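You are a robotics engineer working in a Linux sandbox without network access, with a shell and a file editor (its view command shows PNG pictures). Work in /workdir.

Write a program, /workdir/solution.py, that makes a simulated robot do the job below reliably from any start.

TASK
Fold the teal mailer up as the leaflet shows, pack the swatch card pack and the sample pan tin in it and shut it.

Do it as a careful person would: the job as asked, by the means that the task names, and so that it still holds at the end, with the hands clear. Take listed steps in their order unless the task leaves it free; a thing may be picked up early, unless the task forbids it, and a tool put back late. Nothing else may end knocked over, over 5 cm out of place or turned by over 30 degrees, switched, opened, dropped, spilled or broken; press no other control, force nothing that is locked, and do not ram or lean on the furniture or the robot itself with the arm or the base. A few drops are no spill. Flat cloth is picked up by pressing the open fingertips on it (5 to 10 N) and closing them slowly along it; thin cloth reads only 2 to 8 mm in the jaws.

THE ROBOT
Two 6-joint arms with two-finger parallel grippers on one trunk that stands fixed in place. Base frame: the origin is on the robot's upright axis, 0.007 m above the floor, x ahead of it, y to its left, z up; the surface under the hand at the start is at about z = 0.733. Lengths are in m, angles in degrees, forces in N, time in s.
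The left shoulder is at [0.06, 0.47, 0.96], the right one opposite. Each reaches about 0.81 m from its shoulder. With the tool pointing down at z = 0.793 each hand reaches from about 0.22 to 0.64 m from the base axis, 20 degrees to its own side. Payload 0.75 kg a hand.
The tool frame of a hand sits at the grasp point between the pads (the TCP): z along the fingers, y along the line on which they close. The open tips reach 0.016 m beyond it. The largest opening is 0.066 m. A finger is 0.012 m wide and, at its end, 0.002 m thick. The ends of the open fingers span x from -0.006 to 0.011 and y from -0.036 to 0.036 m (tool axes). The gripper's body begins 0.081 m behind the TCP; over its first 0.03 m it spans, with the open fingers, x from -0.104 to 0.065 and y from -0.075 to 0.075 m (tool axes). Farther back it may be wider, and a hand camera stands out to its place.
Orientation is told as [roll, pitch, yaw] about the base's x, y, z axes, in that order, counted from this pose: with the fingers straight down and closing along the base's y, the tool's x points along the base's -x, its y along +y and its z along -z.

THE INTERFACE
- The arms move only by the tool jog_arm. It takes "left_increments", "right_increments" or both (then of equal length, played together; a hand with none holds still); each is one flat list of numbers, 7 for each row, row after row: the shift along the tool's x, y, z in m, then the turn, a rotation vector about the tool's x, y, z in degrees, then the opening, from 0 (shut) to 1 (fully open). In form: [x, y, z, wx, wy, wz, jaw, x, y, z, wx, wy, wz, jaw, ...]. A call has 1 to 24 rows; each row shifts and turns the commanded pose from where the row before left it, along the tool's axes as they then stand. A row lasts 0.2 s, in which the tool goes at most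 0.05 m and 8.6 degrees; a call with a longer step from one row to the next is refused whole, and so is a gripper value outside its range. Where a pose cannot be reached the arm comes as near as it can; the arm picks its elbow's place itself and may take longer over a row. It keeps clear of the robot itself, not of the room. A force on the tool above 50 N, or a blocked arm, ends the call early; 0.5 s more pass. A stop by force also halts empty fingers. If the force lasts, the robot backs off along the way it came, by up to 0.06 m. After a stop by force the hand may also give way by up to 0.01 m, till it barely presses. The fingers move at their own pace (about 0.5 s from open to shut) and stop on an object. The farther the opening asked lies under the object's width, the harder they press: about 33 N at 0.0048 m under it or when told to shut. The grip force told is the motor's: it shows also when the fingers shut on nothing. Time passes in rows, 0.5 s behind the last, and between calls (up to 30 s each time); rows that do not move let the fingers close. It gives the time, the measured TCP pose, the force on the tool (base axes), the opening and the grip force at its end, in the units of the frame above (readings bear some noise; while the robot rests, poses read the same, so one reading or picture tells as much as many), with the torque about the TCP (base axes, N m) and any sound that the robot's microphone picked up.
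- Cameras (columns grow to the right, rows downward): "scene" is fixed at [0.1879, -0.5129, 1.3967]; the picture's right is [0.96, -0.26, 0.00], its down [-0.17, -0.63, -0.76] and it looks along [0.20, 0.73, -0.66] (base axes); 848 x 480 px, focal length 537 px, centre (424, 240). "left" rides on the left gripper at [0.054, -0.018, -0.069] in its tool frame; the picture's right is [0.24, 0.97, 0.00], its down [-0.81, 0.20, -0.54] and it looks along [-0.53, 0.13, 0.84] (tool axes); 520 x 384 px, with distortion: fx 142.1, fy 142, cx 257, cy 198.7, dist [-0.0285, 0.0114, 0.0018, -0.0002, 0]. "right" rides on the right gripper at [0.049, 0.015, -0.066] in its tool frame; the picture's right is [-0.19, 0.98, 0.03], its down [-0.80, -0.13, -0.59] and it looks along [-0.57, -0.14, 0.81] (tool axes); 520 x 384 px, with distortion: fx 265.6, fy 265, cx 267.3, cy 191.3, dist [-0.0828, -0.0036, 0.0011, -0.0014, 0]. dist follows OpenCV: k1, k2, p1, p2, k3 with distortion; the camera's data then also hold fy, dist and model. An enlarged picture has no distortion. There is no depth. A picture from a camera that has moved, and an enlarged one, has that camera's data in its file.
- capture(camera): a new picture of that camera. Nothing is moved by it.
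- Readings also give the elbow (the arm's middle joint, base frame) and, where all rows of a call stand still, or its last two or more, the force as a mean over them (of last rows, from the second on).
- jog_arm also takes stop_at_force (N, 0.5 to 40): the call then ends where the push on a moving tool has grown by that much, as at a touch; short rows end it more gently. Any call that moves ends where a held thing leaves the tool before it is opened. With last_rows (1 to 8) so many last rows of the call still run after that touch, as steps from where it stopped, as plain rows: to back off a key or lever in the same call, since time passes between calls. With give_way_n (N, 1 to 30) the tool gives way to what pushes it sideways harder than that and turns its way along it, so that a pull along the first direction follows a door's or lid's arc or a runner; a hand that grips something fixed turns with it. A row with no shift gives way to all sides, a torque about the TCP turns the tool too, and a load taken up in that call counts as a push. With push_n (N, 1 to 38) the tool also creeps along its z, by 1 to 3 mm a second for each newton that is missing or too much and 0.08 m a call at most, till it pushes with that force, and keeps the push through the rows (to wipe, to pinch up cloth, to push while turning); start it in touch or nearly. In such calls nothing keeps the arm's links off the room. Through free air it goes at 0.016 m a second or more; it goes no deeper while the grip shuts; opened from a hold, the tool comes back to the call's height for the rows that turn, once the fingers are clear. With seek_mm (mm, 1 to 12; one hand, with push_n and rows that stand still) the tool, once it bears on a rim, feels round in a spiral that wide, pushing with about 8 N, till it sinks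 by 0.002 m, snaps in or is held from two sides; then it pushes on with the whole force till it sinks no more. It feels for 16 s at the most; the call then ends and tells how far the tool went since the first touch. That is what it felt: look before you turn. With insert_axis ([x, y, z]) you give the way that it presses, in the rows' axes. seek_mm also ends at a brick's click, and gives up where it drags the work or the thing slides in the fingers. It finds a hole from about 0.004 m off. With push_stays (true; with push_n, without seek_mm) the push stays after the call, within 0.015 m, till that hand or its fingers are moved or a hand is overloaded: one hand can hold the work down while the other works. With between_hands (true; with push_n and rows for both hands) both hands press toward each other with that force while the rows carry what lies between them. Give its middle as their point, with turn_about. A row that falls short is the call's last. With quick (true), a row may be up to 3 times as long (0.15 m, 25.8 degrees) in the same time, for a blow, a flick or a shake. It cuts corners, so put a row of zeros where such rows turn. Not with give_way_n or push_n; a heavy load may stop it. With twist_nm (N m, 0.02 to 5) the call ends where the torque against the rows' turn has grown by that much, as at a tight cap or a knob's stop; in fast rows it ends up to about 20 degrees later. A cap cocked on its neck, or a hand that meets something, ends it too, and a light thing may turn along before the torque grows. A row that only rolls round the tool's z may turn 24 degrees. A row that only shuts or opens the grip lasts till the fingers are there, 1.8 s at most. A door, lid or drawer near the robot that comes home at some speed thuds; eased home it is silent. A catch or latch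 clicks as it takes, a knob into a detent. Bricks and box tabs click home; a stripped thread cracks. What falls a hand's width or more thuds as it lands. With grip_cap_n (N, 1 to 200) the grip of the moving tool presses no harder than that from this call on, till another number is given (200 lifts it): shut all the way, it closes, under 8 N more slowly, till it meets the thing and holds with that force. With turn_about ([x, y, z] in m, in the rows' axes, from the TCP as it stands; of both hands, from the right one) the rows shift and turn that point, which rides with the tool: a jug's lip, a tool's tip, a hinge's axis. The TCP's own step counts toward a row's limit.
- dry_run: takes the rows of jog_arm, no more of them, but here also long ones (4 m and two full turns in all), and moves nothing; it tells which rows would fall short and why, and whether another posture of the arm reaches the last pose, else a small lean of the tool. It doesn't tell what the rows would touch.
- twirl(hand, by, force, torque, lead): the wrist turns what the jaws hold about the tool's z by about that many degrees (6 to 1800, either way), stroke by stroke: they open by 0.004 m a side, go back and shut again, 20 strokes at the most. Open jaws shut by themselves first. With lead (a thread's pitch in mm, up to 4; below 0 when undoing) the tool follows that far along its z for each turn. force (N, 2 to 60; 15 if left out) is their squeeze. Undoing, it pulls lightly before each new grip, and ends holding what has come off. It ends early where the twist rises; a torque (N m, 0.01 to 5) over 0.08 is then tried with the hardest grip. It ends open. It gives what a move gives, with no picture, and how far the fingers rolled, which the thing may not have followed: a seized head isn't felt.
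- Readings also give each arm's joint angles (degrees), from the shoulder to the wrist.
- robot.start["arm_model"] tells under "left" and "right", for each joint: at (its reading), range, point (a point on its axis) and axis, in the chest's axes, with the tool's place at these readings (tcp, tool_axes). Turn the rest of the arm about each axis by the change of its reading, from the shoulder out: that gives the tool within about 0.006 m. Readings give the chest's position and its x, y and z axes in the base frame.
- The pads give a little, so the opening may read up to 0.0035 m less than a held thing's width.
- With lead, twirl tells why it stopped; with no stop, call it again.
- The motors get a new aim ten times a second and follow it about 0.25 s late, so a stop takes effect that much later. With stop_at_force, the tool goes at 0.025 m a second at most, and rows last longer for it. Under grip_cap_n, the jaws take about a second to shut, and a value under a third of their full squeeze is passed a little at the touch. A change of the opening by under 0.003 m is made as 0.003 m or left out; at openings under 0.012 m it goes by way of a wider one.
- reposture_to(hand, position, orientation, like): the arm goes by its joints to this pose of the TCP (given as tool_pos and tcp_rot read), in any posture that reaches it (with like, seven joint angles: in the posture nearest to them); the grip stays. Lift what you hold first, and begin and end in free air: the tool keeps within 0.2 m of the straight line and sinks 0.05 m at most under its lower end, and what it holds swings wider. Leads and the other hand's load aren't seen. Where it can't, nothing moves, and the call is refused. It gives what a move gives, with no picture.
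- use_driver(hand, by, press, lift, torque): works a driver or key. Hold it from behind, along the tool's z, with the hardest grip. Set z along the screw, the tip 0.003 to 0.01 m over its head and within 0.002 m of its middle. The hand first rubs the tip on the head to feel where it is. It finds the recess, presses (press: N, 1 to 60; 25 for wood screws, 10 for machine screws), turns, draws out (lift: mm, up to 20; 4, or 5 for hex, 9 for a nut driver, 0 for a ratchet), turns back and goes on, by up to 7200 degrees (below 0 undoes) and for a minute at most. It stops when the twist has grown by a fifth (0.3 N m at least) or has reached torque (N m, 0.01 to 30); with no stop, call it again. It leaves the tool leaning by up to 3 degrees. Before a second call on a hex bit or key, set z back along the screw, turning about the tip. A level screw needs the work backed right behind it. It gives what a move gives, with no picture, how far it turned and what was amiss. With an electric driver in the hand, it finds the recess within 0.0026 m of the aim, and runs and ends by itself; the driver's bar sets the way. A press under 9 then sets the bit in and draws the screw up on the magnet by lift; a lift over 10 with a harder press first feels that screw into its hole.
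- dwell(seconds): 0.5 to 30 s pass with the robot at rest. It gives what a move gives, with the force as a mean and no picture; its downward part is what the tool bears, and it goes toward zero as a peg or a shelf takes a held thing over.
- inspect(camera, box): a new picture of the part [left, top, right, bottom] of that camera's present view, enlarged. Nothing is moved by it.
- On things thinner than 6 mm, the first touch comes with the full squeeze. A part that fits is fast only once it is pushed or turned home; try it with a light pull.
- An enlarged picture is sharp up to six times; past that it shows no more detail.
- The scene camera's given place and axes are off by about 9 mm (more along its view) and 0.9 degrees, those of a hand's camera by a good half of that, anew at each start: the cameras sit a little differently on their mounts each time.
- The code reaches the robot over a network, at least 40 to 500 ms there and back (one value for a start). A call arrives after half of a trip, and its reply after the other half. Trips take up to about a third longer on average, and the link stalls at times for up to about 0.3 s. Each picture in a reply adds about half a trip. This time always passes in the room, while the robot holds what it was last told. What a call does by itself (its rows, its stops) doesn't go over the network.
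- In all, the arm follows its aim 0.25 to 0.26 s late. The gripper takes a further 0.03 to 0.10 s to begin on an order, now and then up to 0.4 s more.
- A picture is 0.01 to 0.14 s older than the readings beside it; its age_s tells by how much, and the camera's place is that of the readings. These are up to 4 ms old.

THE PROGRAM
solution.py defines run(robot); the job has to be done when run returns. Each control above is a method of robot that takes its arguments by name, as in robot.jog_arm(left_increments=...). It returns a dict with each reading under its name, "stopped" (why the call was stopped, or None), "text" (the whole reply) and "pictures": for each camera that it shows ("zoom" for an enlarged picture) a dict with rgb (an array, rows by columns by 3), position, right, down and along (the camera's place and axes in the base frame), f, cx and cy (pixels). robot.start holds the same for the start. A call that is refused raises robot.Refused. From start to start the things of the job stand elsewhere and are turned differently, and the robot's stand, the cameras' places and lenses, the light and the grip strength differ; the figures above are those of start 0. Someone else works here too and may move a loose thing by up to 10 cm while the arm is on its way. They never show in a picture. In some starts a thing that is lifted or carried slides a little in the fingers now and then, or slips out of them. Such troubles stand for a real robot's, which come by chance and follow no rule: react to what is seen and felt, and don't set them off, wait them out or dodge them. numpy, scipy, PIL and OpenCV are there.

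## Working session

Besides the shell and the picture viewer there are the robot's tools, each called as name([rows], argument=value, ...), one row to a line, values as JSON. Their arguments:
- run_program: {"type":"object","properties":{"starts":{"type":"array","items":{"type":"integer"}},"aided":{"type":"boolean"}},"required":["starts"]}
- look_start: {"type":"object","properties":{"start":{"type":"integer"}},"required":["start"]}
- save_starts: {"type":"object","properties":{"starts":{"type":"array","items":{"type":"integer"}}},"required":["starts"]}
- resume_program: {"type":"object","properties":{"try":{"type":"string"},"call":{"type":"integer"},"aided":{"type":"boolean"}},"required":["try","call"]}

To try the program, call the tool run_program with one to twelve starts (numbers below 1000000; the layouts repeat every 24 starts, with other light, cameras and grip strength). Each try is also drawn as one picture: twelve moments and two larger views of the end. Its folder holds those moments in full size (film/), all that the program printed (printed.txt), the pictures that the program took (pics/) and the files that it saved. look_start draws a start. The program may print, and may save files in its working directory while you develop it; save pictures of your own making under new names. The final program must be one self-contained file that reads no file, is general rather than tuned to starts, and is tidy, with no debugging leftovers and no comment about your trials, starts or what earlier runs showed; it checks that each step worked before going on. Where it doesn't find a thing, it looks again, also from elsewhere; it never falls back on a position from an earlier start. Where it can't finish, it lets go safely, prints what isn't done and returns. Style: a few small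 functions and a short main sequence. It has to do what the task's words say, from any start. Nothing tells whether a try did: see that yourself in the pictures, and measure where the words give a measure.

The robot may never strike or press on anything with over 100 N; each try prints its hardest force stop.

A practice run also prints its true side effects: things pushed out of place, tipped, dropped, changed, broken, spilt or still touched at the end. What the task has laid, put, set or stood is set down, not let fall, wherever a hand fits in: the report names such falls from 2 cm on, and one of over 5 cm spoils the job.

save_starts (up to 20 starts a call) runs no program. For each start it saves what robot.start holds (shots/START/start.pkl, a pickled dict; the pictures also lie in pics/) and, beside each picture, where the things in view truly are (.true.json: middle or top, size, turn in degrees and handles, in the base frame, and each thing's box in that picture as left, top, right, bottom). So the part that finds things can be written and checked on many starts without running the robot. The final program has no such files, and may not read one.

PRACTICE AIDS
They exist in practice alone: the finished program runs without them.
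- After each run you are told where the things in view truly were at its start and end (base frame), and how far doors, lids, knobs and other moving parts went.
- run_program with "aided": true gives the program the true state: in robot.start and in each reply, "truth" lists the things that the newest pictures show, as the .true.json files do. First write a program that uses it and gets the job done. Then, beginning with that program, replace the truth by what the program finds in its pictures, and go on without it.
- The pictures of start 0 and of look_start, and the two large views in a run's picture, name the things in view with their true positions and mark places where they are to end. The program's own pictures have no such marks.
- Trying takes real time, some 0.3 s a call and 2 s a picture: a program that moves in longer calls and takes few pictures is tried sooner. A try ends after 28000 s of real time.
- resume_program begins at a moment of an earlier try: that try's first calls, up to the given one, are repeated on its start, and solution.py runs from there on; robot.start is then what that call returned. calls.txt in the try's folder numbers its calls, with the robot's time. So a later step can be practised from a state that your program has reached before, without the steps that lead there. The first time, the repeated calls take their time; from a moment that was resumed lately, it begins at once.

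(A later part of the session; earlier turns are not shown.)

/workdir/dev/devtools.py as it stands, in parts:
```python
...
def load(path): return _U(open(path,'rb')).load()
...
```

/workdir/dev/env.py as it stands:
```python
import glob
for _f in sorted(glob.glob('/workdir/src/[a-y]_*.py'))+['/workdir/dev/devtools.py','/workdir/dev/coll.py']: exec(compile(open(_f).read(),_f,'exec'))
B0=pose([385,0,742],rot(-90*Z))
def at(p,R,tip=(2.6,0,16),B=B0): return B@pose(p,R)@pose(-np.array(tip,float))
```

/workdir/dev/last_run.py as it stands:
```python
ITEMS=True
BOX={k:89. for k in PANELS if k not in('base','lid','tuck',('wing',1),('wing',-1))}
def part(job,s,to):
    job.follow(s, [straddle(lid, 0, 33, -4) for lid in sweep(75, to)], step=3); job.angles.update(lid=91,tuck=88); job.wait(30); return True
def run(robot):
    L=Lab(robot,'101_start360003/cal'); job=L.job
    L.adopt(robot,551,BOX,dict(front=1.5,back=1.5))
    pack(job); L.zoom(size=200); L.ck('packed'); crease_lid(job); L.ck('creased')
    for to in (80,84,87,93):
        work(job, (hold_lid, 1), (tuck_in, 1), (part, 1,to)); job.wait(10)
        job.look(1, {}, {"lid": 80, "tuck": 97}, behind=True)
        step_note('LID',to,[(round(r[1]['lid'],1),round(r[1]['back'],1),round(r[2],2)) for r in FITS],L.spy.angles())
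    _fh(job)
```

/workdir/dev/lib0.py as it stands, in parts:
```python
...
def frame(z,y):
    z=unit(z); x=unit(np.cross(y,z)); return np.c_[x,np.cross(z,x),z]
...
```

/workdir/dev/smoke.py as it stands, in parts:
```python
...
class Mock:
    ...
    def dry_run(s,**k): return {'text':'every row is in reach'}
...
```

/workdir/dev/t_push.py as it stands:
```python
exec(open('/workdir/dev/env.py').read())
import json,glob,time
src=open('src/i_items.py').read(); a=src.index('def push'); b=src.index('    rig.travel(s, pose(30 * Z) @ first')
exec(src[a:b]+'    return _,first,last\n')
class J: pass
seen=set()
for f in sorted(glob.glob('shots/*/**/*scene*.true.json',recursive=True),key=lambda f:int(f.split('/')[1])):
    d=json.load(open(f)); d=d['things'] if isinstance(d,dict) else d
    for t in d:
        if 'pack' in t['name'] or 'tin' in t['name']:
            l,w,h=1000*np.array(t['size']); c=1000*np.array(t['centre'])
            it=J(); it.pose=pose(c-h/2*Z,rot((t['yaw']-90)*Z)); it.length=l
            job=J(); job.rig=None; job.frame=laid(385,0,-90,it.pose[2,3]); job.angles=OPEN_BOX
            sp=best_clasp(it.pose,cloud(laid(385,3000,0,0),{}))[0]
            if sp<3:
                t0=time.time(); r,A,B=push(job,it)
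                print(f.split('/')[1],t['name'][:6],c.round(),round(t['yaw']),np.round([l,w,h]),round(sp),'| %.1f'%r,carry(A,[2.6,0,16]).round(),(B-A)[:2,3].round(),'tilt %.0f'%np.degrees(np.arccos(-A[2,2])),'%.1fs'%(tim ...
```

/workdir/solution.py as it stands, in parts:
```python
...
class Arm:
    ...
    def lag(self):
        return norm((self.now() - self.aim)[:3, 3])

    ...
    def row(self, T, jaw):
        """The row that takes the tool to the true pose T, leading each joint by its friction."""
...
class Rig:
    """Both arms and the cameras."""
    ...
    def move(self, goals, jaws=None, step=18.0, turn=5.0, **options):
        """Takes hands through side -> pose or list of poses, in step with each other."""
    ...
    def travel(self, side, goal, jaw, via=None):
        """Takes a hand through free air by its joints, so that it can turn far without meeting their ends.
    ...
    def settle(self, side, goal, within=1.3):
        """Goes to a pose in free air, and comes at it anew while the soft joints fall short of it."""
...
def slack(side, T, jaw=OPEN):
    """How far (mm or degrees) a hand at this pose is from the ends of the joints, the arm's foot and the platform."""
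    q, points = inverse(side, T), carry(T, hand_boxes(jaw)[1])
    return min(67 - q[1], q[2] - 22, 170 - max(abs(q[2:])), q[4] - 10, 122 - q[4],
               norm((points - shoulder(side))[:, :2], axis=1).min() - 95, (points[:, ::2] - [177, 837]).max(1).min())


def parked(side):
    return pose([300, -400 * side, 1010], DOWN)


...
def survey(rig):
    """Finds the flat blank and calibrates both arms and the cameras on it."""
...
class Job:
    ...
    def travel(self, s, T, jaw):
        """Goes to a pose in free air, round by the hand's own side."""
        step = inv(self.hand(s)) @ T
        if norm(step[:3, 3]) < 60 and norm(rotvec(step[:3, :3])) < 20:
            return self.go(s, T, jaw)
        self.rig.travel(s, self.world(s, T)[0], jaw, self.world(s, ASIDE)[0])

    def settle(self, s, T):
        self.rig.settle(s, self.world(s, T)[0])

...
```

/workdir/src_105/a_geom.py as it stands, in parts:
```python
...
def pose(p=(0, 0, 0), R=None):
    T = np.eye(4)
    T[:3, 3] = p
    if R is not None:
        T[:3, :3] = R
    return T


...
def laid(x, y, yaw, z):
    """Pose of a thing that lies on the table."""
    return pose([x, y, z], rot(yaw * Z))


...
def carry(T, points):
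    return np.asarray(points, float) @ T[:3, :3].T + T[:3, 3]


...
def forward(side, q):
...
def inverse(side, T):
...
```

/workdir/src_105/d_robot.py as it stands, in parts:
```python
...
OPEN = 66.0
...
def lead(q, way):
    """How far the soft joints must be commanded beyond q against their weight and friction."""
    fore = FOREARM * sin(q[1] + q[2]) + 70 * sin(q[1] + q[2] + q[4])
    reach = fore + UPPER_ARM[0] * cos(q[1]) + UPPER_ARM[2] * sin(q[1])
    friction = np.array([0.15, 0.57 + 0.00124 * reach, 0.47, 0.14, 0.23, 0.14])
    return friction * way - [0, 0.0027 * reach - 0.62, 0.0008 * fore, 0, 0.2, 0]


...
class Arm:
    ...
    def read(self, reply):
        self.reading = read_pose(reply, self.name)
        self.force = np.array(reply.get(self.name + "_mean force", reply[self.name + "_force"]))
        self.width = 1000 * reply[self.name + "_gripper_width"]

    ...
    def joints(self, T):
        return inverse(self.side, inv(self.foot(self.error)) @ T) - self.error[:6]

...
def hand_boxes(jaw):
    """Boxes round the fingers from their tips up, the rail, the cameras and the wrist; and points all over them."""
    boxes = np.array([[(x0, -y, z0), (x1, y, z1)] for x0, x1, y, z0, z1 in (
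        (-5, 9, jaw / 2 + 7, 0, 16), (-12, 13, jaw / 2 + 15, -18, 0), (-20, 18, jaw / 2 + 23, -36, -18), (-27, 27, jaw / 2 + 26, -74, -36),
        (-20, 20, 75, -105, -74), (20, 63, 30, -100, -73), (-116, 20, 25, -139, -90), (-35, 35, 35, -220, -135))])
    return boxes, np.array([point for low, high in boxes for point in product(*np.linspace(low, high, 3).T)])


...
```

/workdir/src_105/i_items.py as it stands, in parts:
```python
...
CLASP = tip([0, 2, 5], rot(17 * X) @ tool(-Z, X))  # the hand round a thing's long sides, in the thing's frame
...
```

View /tmp/at.png

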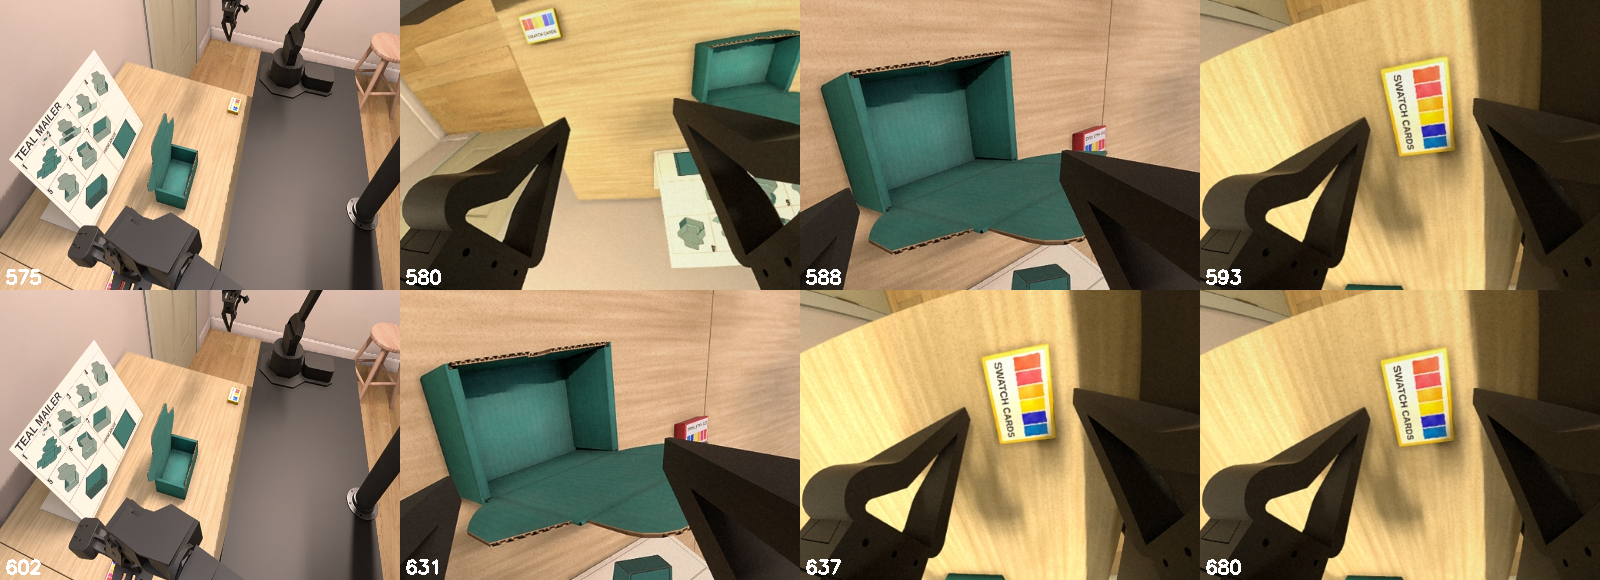

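```bash
cd /workdir && grep -l "dry_run" runs/*/solution.py | head -5; for d in $(grep -l "dry_run" runs/*/solution.py | head -3); do grep -i -m3 "row" $(dirname $d)/printed.txt | cut -c1-500; done; grep -rh "out of reach" runs/*/log.txt runs/*/printed.txt 2>/dev/null | cut -c1-400 | sort | uniq | head -12; sed -n 1,200p dev/devtools.py | grep -n "def ck" -A14; ls runs/*/cal.pkl | wc -l
```

```text
runs/009_start23/solution.py
runs/017_start23/solution.py
  !! 10 right hand out of reach, approached as far as the arm can: row 9 (row 9: joint 2 at its end (1 is at the shoulder); short by 0.014 m and 5.0 degrees)
{'stopped': None, 'text': 'every row is in reach', 'every row is in reach': '', 'truth': [{'name': 'teal mailer', 'centre': [0.37, 0.098, 0.749], 'size': [0.166, 0.103, 0.003], 'yaw': -97.0, 'tilt': 0, 'foot_top_z': [0.748, 0.751]}, {'name': 'swatch card pack', 'centre': [0.332, -0.267, 0.756], 'size': [0.078, 0.052, 0.016], 'yaw': 110.0, 'tilt': 0, 'foot_top_z': [0.748, 0.764]}, {'name': 'teal mailer inside', 'top': [0.374, 0.097, 0.751], 'size': [0.122, 0.076], 'yaw': -97.0}, {'name': 'sample 
every row is in reach
right hand would fall short: row 19, 20, 21, 22 (row 19: the arm is stretched; short by 0.017 m and 0.0 degrees; no clear posture reaches the last pose from here; it does with the tool turned by [21.0, -21.0, -5.0] degrees about the base axes)
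left hand would fall short: row 1, 2, 3, 4, 5, 6, 7, 8, 9, 10, 11, 12, 13, 14, 15, 16, 17, 18, 19, 20, 21, 22 (row 1: joint 6 at its end (1 is at the shoulder); short by 0.096 m and 45.0 degrees; another posture of the arm reaches the last pose)
    raise Trouble(self.reply["stopped"] or "a pose was out of reach")
  !! 10 right hand out of reach, approached as far as the arm can: row 9 (row 9: joint 2 at its end (1 is at the shoulder); short by 0.014 m and 5.0 degrees)
  !! 12 right hand out of reach, : row 8 (row 8: joint 2 at its end ; short by 0.016 m and 4.0 degrees)
  !! 120 right hand out of reach, : row 19 (row 19: joint 6 at its end ; short by 0.002 m and 5.0 degrees)
  !! 122 left hand out of reach, approached as far as the arm can: row 9 (row 9: joint 2, 6 at its end (1 is at the shoulder); short by 0.004 m and 4.0 degrees)
  !! 122 right hand out of reach, : row 1 (row 1: joint 6 at its end ; short by 0.003 m and 2.0 degrees)
  !! 123 left hand out of reach, approached as far as the arm can: row 1 (row 1: joint 2, 6 at its end (1 is at the shoulder); short by 0.009 m and 0.0 degrees)
  !! 123 right hand out of reach, : row 1 (row 1: joint 6 at its end ; short by 0.003 m and 2.0 degrees)
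  !! 124 left hand out of reach, approached as far as the arm can: row 1 (row 1: joint 2, 6 at its end (1 is at the shoulder); short by 0.009 m and 0.0 degrees)
  !! 125 left hand out of reach, approached as far as the arm can: row 1 (row 1: joint 2, 6 at its end (1 is at the shoulder); short by 0.009 m and 1.0 degrees)
  !! 126 left hand out of reach, approached as far as the arm can: row 1 (row 1: joint 2, 6 at its end (1 is at the shoulder); short by 0.009 m and 1.0 degrees)
  !! 127 left hand out of reach, approached as far as the arm can: row 5 (row 5: joint 2, 6 at its end (1 is at the shoulder); short by 0.004 m and 1.0 degrees)
83:    def ck(s,name): checkpoint(name,s.spy,s.rig,B=s.job.frame,T2W=s.T2W,state={k:v for k,v in s.job.__dict__.items() if k!='rig'})
84-    def stages(s,first=None,last=None):
85-        names=[f.__name__ for f in STAGES]
86-        for f in STAGES[names.index(first) if first else 0:names.index(last)+1 if last else None]:
87-            s.ck(f.__name__); f(s.job)
88-        s.zoom()
89-TRACE=None; TIP={1:(2.6,0,16),-1:(2.6,0,16)}
90-_play=Rig.play
91-def who(n=1):
92-    import traceback
93-    return [f'{f.name}:{f.lineno}' for f in traceback.extract_stack() if callable(globals().get(f.name)) and f.name[0]!='_' and f.name not in('who','insist','holding')][-n]
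94-def _traced(rig,paths,**o):
95-    L=TRACE
96-    if L: before=L.true(); hands={h:(a.aim,a.jaw) for h,a in rig.arms.items()}
97-    ok=None
2
```

```bash
cd /workdir && cat src/e_moves.py; grep -n "slack(\|room(\|best_clasp(\|in_reach(" src/*.py | cut -c1-190
```

```text
# ---------------------------------------------------------------- hand poses at the mailer

MIRROR = np.diag([-1.0, 1, 1, 1])


def lean(tilt, azimuth=0, roll=0):
    """A right hand that leans from upright toward an azimuth of the mailer; at roll 0 it closes along its lean."""
    return rot(azimuth * Z) @ rot(tilt * Y) @ rot(roll * Z) @ tool(-Z, -X)


def tip(point, R, finger=0.0):
    """Tool pose that puts the fingertip which lies at this y of the tool on a point."""
    return pose(point, R) @ pose([-2.6, -finger, -16])


def sweep(first, last, step=8):
    return np.linspace(first, last, 2 + int(abs(last - first) / step))


ASIDE = tip([240, -10, 110], lean(10))


class Job:
    """The robot and what is known of the mailer. Poses are given for the right hand and mirrored for the left."""

    def __init__(self, rig, frame):
        self.rig, self.frame = rig, frame
        self.angles = {name: 0.0 for name in PANELS}
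        self.play = {"base": 0, "lid": 4}  # by how many degrees each crease may shift unbidden
        self.items = []
        self.origin = None  # where a hand took the thing that it carries
        self.holder, self.way_out = 0, []  # the side of the hand that holds the mailer, and its way off it

    def world(self, s, poses):
        poses = np.reshape(poses, (-1, 4, 4))
        return self.frame @ (poses if s > 0 else MIRROR @ poses @ np.diag([1, -1, 1, 1]))

    def local(self, s, T):
        T = inv(self.frame) @ T
        return T if s > 0 else MIRROR @ T @ np.diag([1, -1, 1, 1])

    def go(self, s, poses, jaw=None, **options):
        return self.rig.move({s: self.world(s, poses)}, None if jaw is None else {s: jaw}, **options)

    def follow(self, s, keys, step):
        """Goes through (pose, jaw) pairs, opening or closing the jaws along the way."""
        arm = self.rig.arms[s]
        route, path = [(arm.aim, arm.jaw)] + [(self.world(s, T)[0], jaw) for T, jaw in keys], []
        for (A, a), (B, b) in zip(route, route[1:]):
            count = 1 + int(max(norm((B - A)[:3, 3]), abs(b - a), 1.5 * norm(rotvec(A[:3, :3].T @ B[:3, :3]))) / step)
            path += [(blend(A, B, u), a + u * (b - a)) for u in np.arange(1, count + 1) / count]
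        self.rig.play({s: path})

    def travel(self, s, T, jaw):
        """Goes to a pose in free air, round by the hand's own side."""
        step = inv(self.hand(s)) @ T
        if norm(step[:3, 3]) < 60 and norm(rotvec(step[:3, :3])) < 20:
            return self.go(s, T, jaw)
        self.rig.travel(s, self.world(s, T)[0], jaw, self.world(s, ASIDE)[0])

    def settle(self, s, T):
        self.rig.settle(s, self.world(s, T)[0])

    def hand(self, s):
        return self.local(s, self.rig.arms[s].now())

    def shift(self, s, *offsets, **options):
        """Moves the hand through offsets from where it is aimed."""
        here = self.local(s, self.rig.arms[s].aim)
        return self.go(s, [pose(offset) @ here for offset in offsets], **options)

    def grip(self, s, jaw, **options):
        self.rig.move({s: [self.rig.arms[s].aim] * 3}, {s: jaw}, **options)
        return self.rig.arms[s].width

    def press(self, s, T, depth, jaw=0, above=50):
        """Comes down on a pose and presses depth mm beyond the touch. Gives how far above the pose it touched."""
        self.travel(s, pose(above * Z) @ T, jaw)
        self.settle(s, pose(7 * Z) @ T)
        return (self.local(s, self.rig.touch(s, self.world(s, T)[0], depth)) - T)[2, 3]

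    def locate(self, view, outcomes=({},), unsure=False):
        """Takes the mailer's place and angles from a picture, and tells whether they fit it.

        Each of the outcomes tells how the creases that were worked on may stand now."""
        def fit(changes):
            doubts = {**self.play, **{name: 5 * self.play.get(name, 4) for name in (PANELS if unsure else changes)}}
            return fit_mailer(view, self.frame, {**self.angles, **changes}, {name: by for name, by in doubts.items() if by})

        self.play = {**{name: 4 for changes in outcomes for name in changes}, **self.play}
        frame, angles, share = max(map(fit, outcomes), key=lambda result: result[2])
        if share > 0.72:
            self.frame, self.angles = frame, angles
        return share > 0.72

    def look_round(self, sides=(1, -1), offset=0):
        """Seeks the mailer and the things to pack all over the table. Gives the pictures."""
        views = self.rig.overview(self.frame[2, 3], sides, offset)
        guesses = place_of(self.frame) + list(product(range(-120, 121, 30), range(-120, 121, 30), range(-45, 46, 15)))
        self.frame = search_mailer(views, self.angles, guesses, self.frame[2, 3])
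        self.items = find_items(views, self.frame[2, 3])
        return views

    def look(self, s, *outcomes, unsure=False, behind=False):
        """Locates the mailer from above a hand's side; from behind, the lid's front edge stands out."""
        arm, outcomes = self.rig.arms[s], outcomes or [{}]
        self.angles.update(outcomes[0])
        upmost = arm.mount[:3, :3] @ [0, -arm.lens.lens["cy"] / arm.lens.lens["f"], 1]
        stance, roll = (pose(115 * Y, rot(14 * Y)), -155) if behind else (np.eye(4), 0)
        for attempt, (eye, tilt) in enumerate((([190, -25, 280], 43), ([130, -35, 310], 30), ([240, -35, 260], 48))):
            if attempt:
                self.look_round([s], 40 * attempt)
            R = lean(tilt, 0, roll) @ rot(max(18 - atan2(upmost[0], upmost[2]), 0) * Y)
            T = self.world(s, stance @ pose(eye, R) @ pose([-52, 0, 68]))[0]
            self.travel(s, self.local(s, in_reach(s, T)), OPEN)
            if self.locate(self.rig.look(s, cloud(self.frame, self.angles)), outcomes, unsure or attempt > 1):
                return
        raise Trouble("the mailer isn't seen as it should be")

    def wait(self, seconds):
        self.rig.robot.dwell(seconds=seconds)


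def insist(job, step, *arguments):
    """Does a step, and again while it tells that it hasn't worked."""
    if not any(step(job, *arguments) for _ in range(3)):
        raise Trouble("the step '%s' didn't work" % step.__name__.replace("_", " "))


def lift_edge(job, s, hinge, length):
    """Presses a fingertip against the cut edge of a flat side flap, bends the flap up by it and holds it there."""
    def at(turn, beyond=-1.0, force=9.0):
        out = cos(turn) * X + sin(turn) * Z
        push = -force * (out + hinge[1] / 250 * Y)
        give = push / 1.4 + swing * (swing @ push)
        return tip(hinge + (length + beyond) * out + give, lean(15), -OPEN / 2)

    swing = np.cross(Z, hinge + length * X - job.local(s, pose(shoulder(s)))[:3, 3]) / 420  # the way the arm gives most
    floor = job.press(s, at(0, 4, 0), 2, OPEN)
    job.go(s, [pose((floor - 2) * Z) @ at(0, 0, 0), pose((floor - 1.5) * Z) @ at(0)], step=2)
    job.go(s, pose((floor + 3) * Z) @ at(0), step=0.3)
    job.go(s, [at(turn) for turn in sweep(10, 45)], step=3)
    job.wait(10)


src/d_robot.py:239:def slack(side, T, jaw=OPEN):
src/d_robot.py:250:def in_reach(side, T):
src/d_robot.py:253:    return max((pose(u * way) @ T for u in np.arange(0, 0.8, 0.03)), key=lambda T: min(slack(side, T), 2))
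src/d_robot.py:273:                rig.travel(s, in_reach(s, pose(spot + [dx, -s * dy, 0] - height * R[:, 2], R)), OPEN)
src/e_moves.py:115:            self.travel(s, self.local(s, in_reach(s, T)), OPEN)
src/i_items.py:6:def room(s, T, mailer, jaw=OPEN):
src/i_items.py:10:        return min(slack(s, T, jaw), np.maximum(boxes[:, 0] - points, points - boxes[:, 1]).max(2).min())
src/i_items.py:16:def best_clasp(place, mailer):
src/i_items.py:19:    return max(((room(s, T, mailer), s, T) for s, T in options), key=lambda option: option[0])
src/i_items.py:28:        return min(gap / 2 - 2, *(room(s, T, mailer, 0) for T in ends)) - tilt / 10, *ends
src/i_items.py:49:    spare, s, T = best_clasp(item.pose, mailer_of(job))
src/k_place.py:37:        return best_clasp(item.pose, cloud(place, OPEN_BOX))[0] < 4 < best_clasp(item.pose, cloud(place, {}))[0]
src/k_place.py:53:        T = max(options, key=lambda T: room(s, T, cloud(place, OPEN_BOX)))
src/k_place.py:79:    return list(takewhile(lambda frame: slack(s, frame @ held) > 0, frames))
src/k_place.py:100:    s, T = max(slots, key=lambda slot: len(reached(*slot, path)) + min(slack(slot[0], frame @ slot[1]) for frame in path) / 1000)
src/k_place.py:103:    rig.travel(s, in_reach(s, job.frame @ pose(120 * Z) @ T), OPEN, parked(s))
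```

```bash
cd /workdir && grep -n "def checkpoint" -A16 dev/devtools.py | cut -c1-260; grep -n "class Lab" -A32 dev/devtools.py | cut -c1-260; find . -name "*cal*" -not -path "./src*" | head -40; find . -name "*cal*" | wc -l; cat mk.sh final.sh
```

```text
41:def checkpoint(name,spy,rig,**kw):
42-    rig.move({s:a.aim for s,a in rig.arms.items()})
43-    r=rig.robot; rig.robot=None
44-    dump((rig,spy.n,spy.truth,kw),name+'.ck'); rig.robot=r
45-    step_note('CK',name,spy.n,f't{spy.t:.0f}')
46-def restore(path,spy):
47-    rig,spy.n,truth,kw=load('/workdir/runs/'+path+'.ck'); rig.robot=spy; spy.truth={**truth,**spy.truth}
48-    if type(spy._r).__name__=='Mock': spy._r.mock(rig)
49-    st=spy.start; first=pickle.load(open('/workdir/shots/%s/start.pkl'%path.split('/')[0].split('start')[1],'rb')); spy.start=first
50-    new=Rig(spy); spy.start=st
51-    for a,b in((rig,new),(rig.arms[1],new.arms[1]),(rig.arms[-1],new.arms[-1])):
52-        for k,v in b.__dict__.items(): a.__dict__.setdefault(k,v)
53-    for h in(1,-1): rig.arms[h].lens=new.arms[h].lens
54-    return rig,kw
55-ITEMS=False; VERBOSE=False; BUDGET=1150
56-class Lab:
57-    def __init__(s,robot,ck=None):
56:class Lab:
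57-    def __init__(s,robot,ck=None):
58-        global TRACE
59-        s.spy=Spy(robot); s.state=None; s.t0=time.time()
60-        if ck: s.rig,kw=restore(ck,s.spy); s.__dict__.update(kw)
61-        else: s.rig=Rig(s.spy); s.B=survey(s.rig)
62-        s.aided=bool(s.spy.truth)
63-        if not hasattr(s,'T2W'): s.T2W=s.B@inv(s.spy.box()) if s.aided else None
64-        s.job=Job(s.rig,s.B); s.job.__dict__.update(s.state or {}); TRACE=s
65-    def true(s):
66-        if MOCK or not s.aided: return s.job.frame,dict(s.job.angles)
67-        return s.T2W@s.spy.box(),{**s.job.angles,**{k:t['now'] for k,t in s.spy.truth.items() if 'now' in t}}
68-    def item(s,name):
69-        t=s.spy.truth[name]; l,w,h=1000*np.array(t['size']); return s.T2W@pose(1000*np.array(t['centre'])-h/2*Z,rot((t['yaw']-90)*Z)),(w,l,h)
70-    def sync(s):
71-        B,A=s.true(); B[2,3]=s.job.frame[2,3]; s.job.frame=B; s.job.angles=A
72-    def adopt(s,robot,n,angles=None,play=None):
73-        for a in s.rig.arms.values():
74-            r=s.__dict__.setdefault('_r',None) or robot.dwell(seconds=0.5); s._r=r
75-            a.read(r); a.restart(); a.jaw=a.width
76-        s.rig.look_from_scene(); s.spy.n=n+2
77-        s.spy.truth={k:t for k,t in s.spy.truth.items() if k in s.spy.fresh or 'now' not in t}
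78-        s.job.angles.update(angles or {}); s.job.play.update(play or {}); s.sync()
79-    def zoom(s,p=(0,20,50),size=330):
80-        v=View(s.spy.start['pictures']['scene']) if 'scene' in s.spy.start.get('pictures',{}) else s.rig.look_from_scene()
81-        v.pose=v.told@nudge(s.rig.scene_error); P=carry(s.job.frame,[p]); uv=v.project(P)[0][0]; r=size/2*537/norm(P[0]-v.pose[:3,3])
82-        s.spy.inspect(camera='scene',box=[int(x) for x in(*np.maximum(uv-[r*1.33,r],0),*np.minimum(uv+[r*1.33,r],v.size))])
83-    def ck(s,name): checkpoint(name,s.spy,s.rig,B=s.job.frame,T2W=s.T2W,state={k:v for k,v in s.job.__dict__.items() if k!='rig'})
84-    def stages(s,first=None,last=None):
85-        names=[f.__name__ for f in STAGES]
86-        for f in STAGES[names.index(first) if first else 0:names.index(last)+1 if last else None]:
87-            s.ck(f.__name__); f(s.job)
88-        s.zoom()
./dev/cal1.py
./dev/calls.py
./dev/cal2.py
./runs/031_start23/calls.txt
./runs/072_start6/calls.txt
./runs/028_start23/calls.txt
./runs/033_start23/calls.txt
./runs/009_start23/calls.txt
./runs/009_start23/cal.ck
./runs/038_start23/calls.txt
./runs/100_start504011/calls.txt
./runs/105_start816018/calls.txt
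./runs/096_start297861/calls.txt
./runs/106_start984017/calls.txt
./runs/015_start23/calls.txt
./runs/072_start16/calls.txt
./runs/081_start4807/calls.txt
./runs/088_start4803/calls.txt
./runs/065_start20/calls.txt
./runs/085_start48016/calls.txt
./runs/056_start5/calls.txt
./runs/056_start5/cal.ck
./runs/100_start384004/calls.txt
./runs/091_start164539/calls.txt
./runs/106_start945604/calls.txt
./runs/106_start936001/calls.txt
./runs/070_start1/calls.txt
./runs/064_start0/calls.txt
./runs/093_start297861/calls.txt
./runs/071_start7/calls.txt
./runs/054_start23/calls.txt
./runs/020_start23/calls.txt
./runs/091_start217858/calls.txt
./runs/073_start120/calls.txt
./runs/022_start23/calls.txt
./runs/072_start9/calls.txt
./runs/072_start5/calls.txt
./runs/073_start128/calls.txt
./runs/064_start3/calls.txt
./runs/064_start1/calls.txt
268
#!/bin/bash
# usage: mk.sh <<EOF (run function) EOF ; mk.sh - reuses the last one
cd /workdir; [ "$1" = "-" ] || cat > dev/last_run.py
cat src/[a-y]_*.py dev/devtools.py dev/last_run.py dev/tail.py > solution.py; python3 -m py_compile solution.py && { [ -n "$NOSMOKE" ] || python3 dev/smoke.py; }
#!/bin/bash
python - <<'P'
import glob,re,ast
s='\n\n\n'.join(open(f).read().strip('\n') for f in sorted(glob.glob('/workdir/src/[a-y]_*.py')))+'\n'
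s=re.sub(r'\n{4,}','\n\n\n',s); open('/workdir/solution.py','w').write(s)
t=ast.parse(s)
used={n.id for n in ast.walk(t) if isinstance(n,ast.Name) and isinstance(n.ctx,ast.Load)}|{n.attr for n in ast.walk(t) if isinstance(n,ast.Attribute) and isinstance(n.ctx,ast.Load)}
defs={n.name for n in ast.walk(t) if isinstance(n,(ast.FunctionDef,ast.ClassDef))}|{n.id for n in ast.walk(t) if isinstance(n,ast.Name) and isinstance(n.ctx,ast.Store)}|{a.asname or a.name for n in ast.walk(t) if isinstance(n,(ast.Import,ast.ImportFrom)) for a in n.names}|{n.arg for n in ast.walk(t) if isinstance(n,ast.arg)}
import builtins
print('unused',defs-used,'undefined',{n.id for n in ast.walk(t) if isinstance(n,ast.Name)}-defs-set(dir(builtins)),'lines',s.count('\n'),'longest',max(map(len,s.split('\n'))))
P
```

```bash
cd /workdir && cat > /tmp/t9.py <<'E'
exec(open('/workdir/dev/env.py').read())
import glob
def plat(T,jaw=OPEN): return (carry(T,hand_boxes(jaw)[1])[:, ::2] - [177, 837]).max(1).min()
out=[];out2=[]
for f in sorted(glob.glob('runs/*/cal.ck')):
    if int(f.split('/')[1][:3])<50: continue
    try: rig=load(f)[0]
    except Exception as e: print(f,e); continue
    for s in (1,-1):
        arm=rig.arms[s]
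        if len(arm.error)!=18: continue
        T=max((laid(250,-369*s,turn,740)@CLASP for turn in(0,180)),key=plat)
        q=arm.joints(T); way=np.sign(q-arm.joints(pose(10*Z)@T))
        out.append([plat(T),plat(forward(s,q)),plat(forward(s,q+lead(q,way)))])
        out2.append(q-inverse(s,T))
out=np.array(out); print(len(out)); d=out[:,1:]-out[:,:1]
print(d.mean(0),d.std(0),d.min(0),d.max(0)); print(np.sort(d[:,1]).round())
print(np.std(out2,0).round(1),np.abs(out2).max(0).round(1))
E
python /tmp/t9.py; sed -i 's/if sp<3:/if sp<14:/' dev/t_push.py; python dev/t_push.py | cut -c1-170; ls shots | wc -l
```

```text
24
[-1.   0.7] [1.2 1.5] [-3.2 -2.7] [1.6 3.6]
[-3. -2. -1. -0. -0. -0. -0. -0.  0.  0.  1.  1.  1.  1.  1.  1.  1.  2.  2.  2.  2.  3.  3.  4.]
[0.8 0.2 0.3 2.1 0.8 1.8] [2.1 0.8 0.8 5.2 1.8 4.3]
2 sample [622. 142. 739.] -36 [67. 42. 17.] -3 | -0.8 [659. 110. 750.] [-45.  38.] tilt 36 0.5s
6 sample [584. 253. 748.] 148 [73. 46. 17.] 3 | 3.5 [634. 232. 758.] [-54.  23.] tilt 15 0.6s
9 swatch [ 209. -367.  747.] 87 [71. 47. 16.] -27 | -4.5 [ 182. -365.  758.] [47. -3.] tilt 26 0.6s
19 sample [499. 104. 746.] -135 [71. 45. 19.] 7 | -2.0 [480.  56. 756.] [20. 50.] tilt 44 0.6s
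23 sample [589. 262. 758.] -125 [68. 43. 19.] 11 | 3.5 [632. 247. 768.] [-56.  20.] tilt 15 0.6s
26 sample [622. 142. 739.] -36 [67. 42. 17.] -3 | -0.8 [659. 110. 750.] [-45.  38.] tilt 36 0.6s
33 swatch [ 209. -367.  747.] 87 [71. 47. 16.] -27 | -4.5 [ 182. -365.  758.] [47. -3.] tilt 26 0.6s
43 sample [499. 104. 746.] -135 [71. 45. 19.] 7 | -2.0 [480.  56. 756.] [20. 50.] tilt 44 0.6s
50 sample [622. 142. 739.] -36 [67. 42. 17.] -3 | -0.8 [659. 110. 750.] [-45.  38.] tilt 36 0.6s
74 sample [622. 142. 739.] -36 [67. 42. 17.] -3 | -0.8 [659. 110. 750.] [-45.  38.] tilt 36 0.6s
139 sample [499. 104. 746.] -135 [71. 45. 19.] 7 | -2.0 [480.  56. 756.] [20. 50.] tilt 44 0.6s
456009 swatch [ 209. -367.  747.] 87 [71. 47. 16.] -27 | -4.5 [ 182. -365.  758.] [47. -3.] tilt 26 0.6s
58
```

```bash
cd /workdir && cat src/[a-y]_*.py > solution.py && cat >> solution.py <<'E'

def run(robot):
    import copy
    rig = Rig(robot); frame = survey(rig); z0 = frame[2, 3]; s = 1; arm = rig.arms[s]
    print('table', z0, 'err', arm.error.round(1))
    def plat(T, jaw=OPEN): return (carry(T, hand_boxes(jaw)[1])[:, ::2] - [177, 837]).max(1).min()
    for turn in (180, 0):
        T = laid(252, -369, turn - 3, z0) @ CLASP
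        rig.travel(s, pose(70 * Z) @ T, OPEN, parked(s))
        rig.settle(s, pose(35 * Z) @ T)
        print('turn', turn, 'lag', round(arm.lag(), 1), 'cmd-read', (arm.command - arm.reading)[:3, 3].round(1))
        for dx in (-12, -8, -4, 0, 4, 8):
            for dyaw in (-5, 0, 5):
                G = laid(252 + dx, -369, turn - 3 + dyaw, z0) @ CLASP
                a = copy.copy(arm)
                rows = [v for h in (20, 15, 10, 5, 0) for v in a.row(pose(h * Z) @ G, OPEN)]
                print(turn, dx, dyaw, 'slack %.1f cmd %.1f' % (slack(s, G), plat(a.command)), robot.dry_run(right_increments=rows)['text'][:150].replace('right hand would fall short', ''))
        rig.move({s: pose(70 * Z) @ T})
    rig.travel(s, parked(s), OPEN)
E
```

```text
(no output)
```

run_program(starts=[960009])

```text
start 960009: the program ran to its end; ended at 134 s after 80 calls; force stops 0; side effects: none; picture: runs/107_start960009/film.png
truly, at the start (base frame, m): teal mailer middle [0.313, 0.028, 0.74], turned -107.0 degrees; swatch card pack middle [0.209, -0.367, 0.747], turned 87.0 degrees; teal mailer inside top [0.317, 0.027, 0.742], turned -107.0 degrees; sample pan tin middle [0.442, 0.247, 0.749], turned -177.0 degrees; teal mailer left front ear middle [0.267, 0.149, 0.74], turned to -0.0 degrees (shut 90.0, open 0.0); teal mailer front wall middle [0.236, 0.051, 0.74], turned to 0.0 degrees (shut 90.0, open 0.0); teal mailer left outer wall middle [0.345, 0.136, 0.74], turned to -0.0 degrees (shut 90.0, open 0.0); teal mailer right back ear middle [0.359, -0.093, 0.74], turned to 0.0 degrees (shut 90.0, open 0.0); teal mailer right inner wall middle [0.262, -0.141, 0.74], turned to -0.0 degrees (shut 90.0, open 0.0); teal mailer left wall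 top middle [0.354, 0.167, 0.74], turned to -0.0 degrees (shut 90.0, open 0.0); teal mailer right lid wing middle [0.439, -0.107, 0.74], turned to 0.0 degrees (shut 90.0, open 0.0); teal mailer right wall top middle [0.271, -0.111, 0.74], turned to -0.0 degrees (shut 90.0, open 0.0); teal mailer left inner wall middle [0.364, 0.197, 0.74], turned to -0.0 degrees (shut 90.0, open 0.0); teal mailer right outer wall middle [0.28, -0.08, 0.74], turned to -0.0 degrees (shut 90.0, open 0.0); teal mailer left back ear middle [0.418, 0.103, 0.74], turned to 0.0 degrees (shut 90.0, open 0.0); teal mailer back wall middle [0.39, 0.005, 0.74], turned to -0.0 degrees (shut 90.0, open 0.0)
truly, at the end (base frame, m): teal mailer middle [0.313, 0.028, 0.74], turned -107.0 degrees; swatch card pack middle [0.209, -0.367, 0.747], turned 87.0 degrees; teal mailer inside top [0.317, 0.027, 0.742], turned -107.0 degrees; teal mailer left inner wall middle [0.364, 0.197, 0.74], turned to -0.0 degrees (shut 90.0, open 0.0); teal mailer left wall top middle [0.354, 0.167, 0.74], turned to -0.0 degrees (shut 90.0, open 0.0); teal mailer left front ear middle [0.267, 0.149, 0.74], turned to -0.0 degrees (shut 90.0, open 0.0); teal mailer right inner wall middle [0.262, -0.141, 0.74], turned to -0.0 degrees (shut 90.0, open 0.0); teal mailer left outer wall middle [0.345, 0.136, 0.74], turned to -0.0 degrees (shut 90.0, open 0.0); teal mailer right wall top middle [0.271, -0.111, 0.74], turned to -0.0 degrees (shut 90.0, open 0.0); teal mailer right back ear middle [0.359, -0.093, 0.74], turned to 0.0 degrees (shut 90.0, open 0.0); teal mailer left back ear middle [0.418, 0.103, 0.74], turned to 0.0 degrees (shut 90.0, open 0.0); teal mailer right outer wall middle [0.28, -0.08, 0.74], turned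 to -0.0 degrees (shut 90.0, open 0.0); teal mailer right lid wing middle [0.439, -0.107, 0.74], turned to 0.0 degrees (shut 90.0, open 0.0); teal mailer front wall middle [0.236, 0.051, 0.74], turned to 0.0 degrees (shut 90.0, open 0.0)
truly, parts that move: teal mailer left front ear turns from 90 (shut) to 0 (open) degrees: -0 at the start, -0 to -0 on the way, -0 at the end; teal mailer front wall turns from 90 (shut) to 0 (open) degrees: 0 at the start, 0 to 0 on the way, 0 at the end; teal mailer left outer wall turns from 90 (shut) to 0 (open) degrees: -0 at the start, -0 to -0 on the way, -0 at the end; teal mailer right back ear turns from 90 (shut) to 0 (open) degrees: 0 at the start, 0 to 0 on the way, 0 at the end; teal mailer right inner wall turns from 90 (shut) to 0 (open) degrees: -0 at the start, -0 to -0 on the way, -0 at the end; teal mailer left wall top turns from 90 (shut) to 0 (open) degrees: -0 at the start, -0 to -0 on the way, -0 at the end; teal mailer right lid wing turns from 90 (shut) to 0 (open) degrees: 0 at the start, 0 to 0 on the way, 0 at the end; teal mailer right wall top turns from 90 (shut) to 0 (open) degrees: -0 at the start, -0 to -0 on the way, -0 at the end
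t by 0.005 m and 0.0 degrees; no clear posture reaches the l
180 4 -5 slack 5.8 cmd 9.1 every row is in reach
180 4 0 slack 4.5 cmd 7.9 every row is in reach
180 4 5 slack 2.3 cmd 0.6 every row is in reach
180 8 -5 slack 9.8 cmd 13.1 every row is in reach
180 8 0 slack 8.5 cmd 11.9 every row is in reach
180 8 5 slack 6.3 cmd 8.8 every row is in reach
turn 0 lag 1.2 cmd-read [-3.6 -1.8 -5.3]
0 -12 -5 slack -14.4 cmd -16.9 : row 1, 2, 3, 4 (row 1: the arm would meet the robot's body; short by 0.01 m and 2.0 degrees; no clear posture reaches the
0 -12 0 slack -14.3 cmd -16.9 : row 1, 3 (row 1: the arm would meet the robot's body; short by 0.009 m and 0.0 degrees; no clear posture reaches the last
0 -12 5 slack -10.4 cmd -13.7 : row 1, 3, 5 (row 1: the arm would meet the robot's body; short by 0.006 m and 2.0 degrees; no clear posture reaches the l
0 -8 -5 slack -13.7 cmd -16.9 : row 1, 3 (row 1: the arm would meet the robot's body; short by 0.007 m and 2.0 degrees; no clear posture reaches the last
0 -8 0 slack -10.3 cmd -13.8 : row 1, 3, 5 (row 1: the arm would meet the robot's body; short by 0.004 m and 0.0 degrees; no clear posture reaches the l
0 -8 5 slack -7.0 cmd -10.6 : row 3, 4, 5 (row 3: the arm would meet the robot's body; short by 0.004 m and 0.0 degrees; no clear posture reaches the l
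0 -4 -5 slack -9.7 cmd -13.3 : row 3, 4, 5 (row 3: the arm would meet the robot's body; short by 0.005 m and 0.0 degrees; no clear posture reaches the l
0 -4 0 slack -6.3 cmd -9.8 : row 3, 4, 5 (row 3: the arm would meet the robot's body; short by 0.004 m and 0.0 degrees; no clear posture reaches the l
0 -4 5 slack -3.0 cmd -5.7 : row 3, 4, 5 (row 3: the arm would meet the robot's body; short by 0.004 m and 0.0 degrees; no clear posture reaches the l
0 0 -5 slack -5.7 cmd -9.3 : row 3, 4, 5 (row 3: the arm would meet the robot's body; short by 0.004 m and 0.0 degrees; no clear posture reaches the l
0 0 0 slack -2.3 cmd -5.5 : row 3, 4, 5 (row 3: the arm would meet the robot's body; short by 0.005 m and 0.0 degrees; no clear posture reaches the l
0 0 5 slack 0.3 cmd 0.7 every row is in reach
0 4 -5 slack -1.7 cmd -5.3 : row 3, 4, 5 (row 3: the arm would meet the robot's body; short by 0.004 m and 0.0 degrees; no clear posture reaches the l
0 4 0 slack 1.5 cmd 2.7 every row is in reach
0 4 5 slack 4.3 cmd 4.7 every row is in reach
0 8 -5 slack 1.7 cmd 2.8 every row is in reach
0 8 0 slack 5.5 cmd 6.7 every row is in reach
0 8 5 slack 8.3 cmd 8.8 every row is in reach
```

```bash
cd /workdir && cp final_105.py solution.py; head -16 runs/107_start960009/printed.txt | cut -c1-150
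```

```text
table 738.1634518181959 err [-0.4  0.2 -0.   1.7 -0.3 -0.7  0.1  1.5  0.8  0.1  0.  -0.  -4.9  2.3
 -7.1 -0.1 -0.3 -0.1]
turn 180 lag 0.8 cmd-read [-2.5 -1.8 -4.1]
180 -12 -5 slack -7.5 cmd -8.9 : row 3, 4, 5 (row 3: the arm would meet the robot's body; short by 0.005 m and 0.0 degrees; no clear posture reaches t
180 -12 0 slack -9.5 cmd -11.7 : row 3, 4, 5 (row 3: the arm would meet the robot's body; short by 0.005 m and 0.0 degrees; no clear posture reaches t
180 -12 5 slack -13.6 cmd -15.1 : row 3, 4, 5 (row 3: the arm would meet the robot's body; short by 0.005 m and 0.0 degrees; no clear posture reaches 
180 -8 -5 slack -3.5 cmd -6.3 : row 3, 4, 5 (row 3: the arm would meet the robot's body; short by 0.005 m and 0.0 degrees; no clear posture reaches th
180 -8 0 slack -6.5 cmd -7.7 : row 3, 4, 5 (row 3: the arm would meet the robot's body; short by 0.005 m and 0.0 degrees; no clear posture reaches the
180 -8 5 slack -9.6 cmd -11.1 : row 3, 4, 5 (row 3: the arm would meet the robot's body; short by 0.005 m and 0.0 degrees; no clear posture reaches th
180 -4 -5 slack -2.2 cmd -2.5 : row 5 (row 5: the arm would meet the robot's body; short by 0.004 m and 0.0 degrees; no clear posture reaches the last
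180 -4 0 slack -2.7 cmd -4.2 : row 3, 4, 5 (row 3: the arm would meet the robot's body; short by 0.005 m and 0.0 degrees; no clear posture reaches the
180 -4 5 slack -5.6 cmd -7.1 : row 3, 4, 5 (row 3: the arm would meet the robot's body; short by 0.005 m and 0.0 degrees; no clear posture reaches the
180 0 -5 slack 1.8 cmd 5.0 every row is in reach
180 0 0 slack 0.5 cmd -0.2 every row is in reach
180 0 5 slack -1.6 cmd -3.4 : row 3, 4, 5 (row 3: the arm would meet the robot's body; short by 0.005 m and 0.0 degrees; no clear posture reaches the 
180 4 -5 slack 5.8 cmd 9.1 every row is in reach
```

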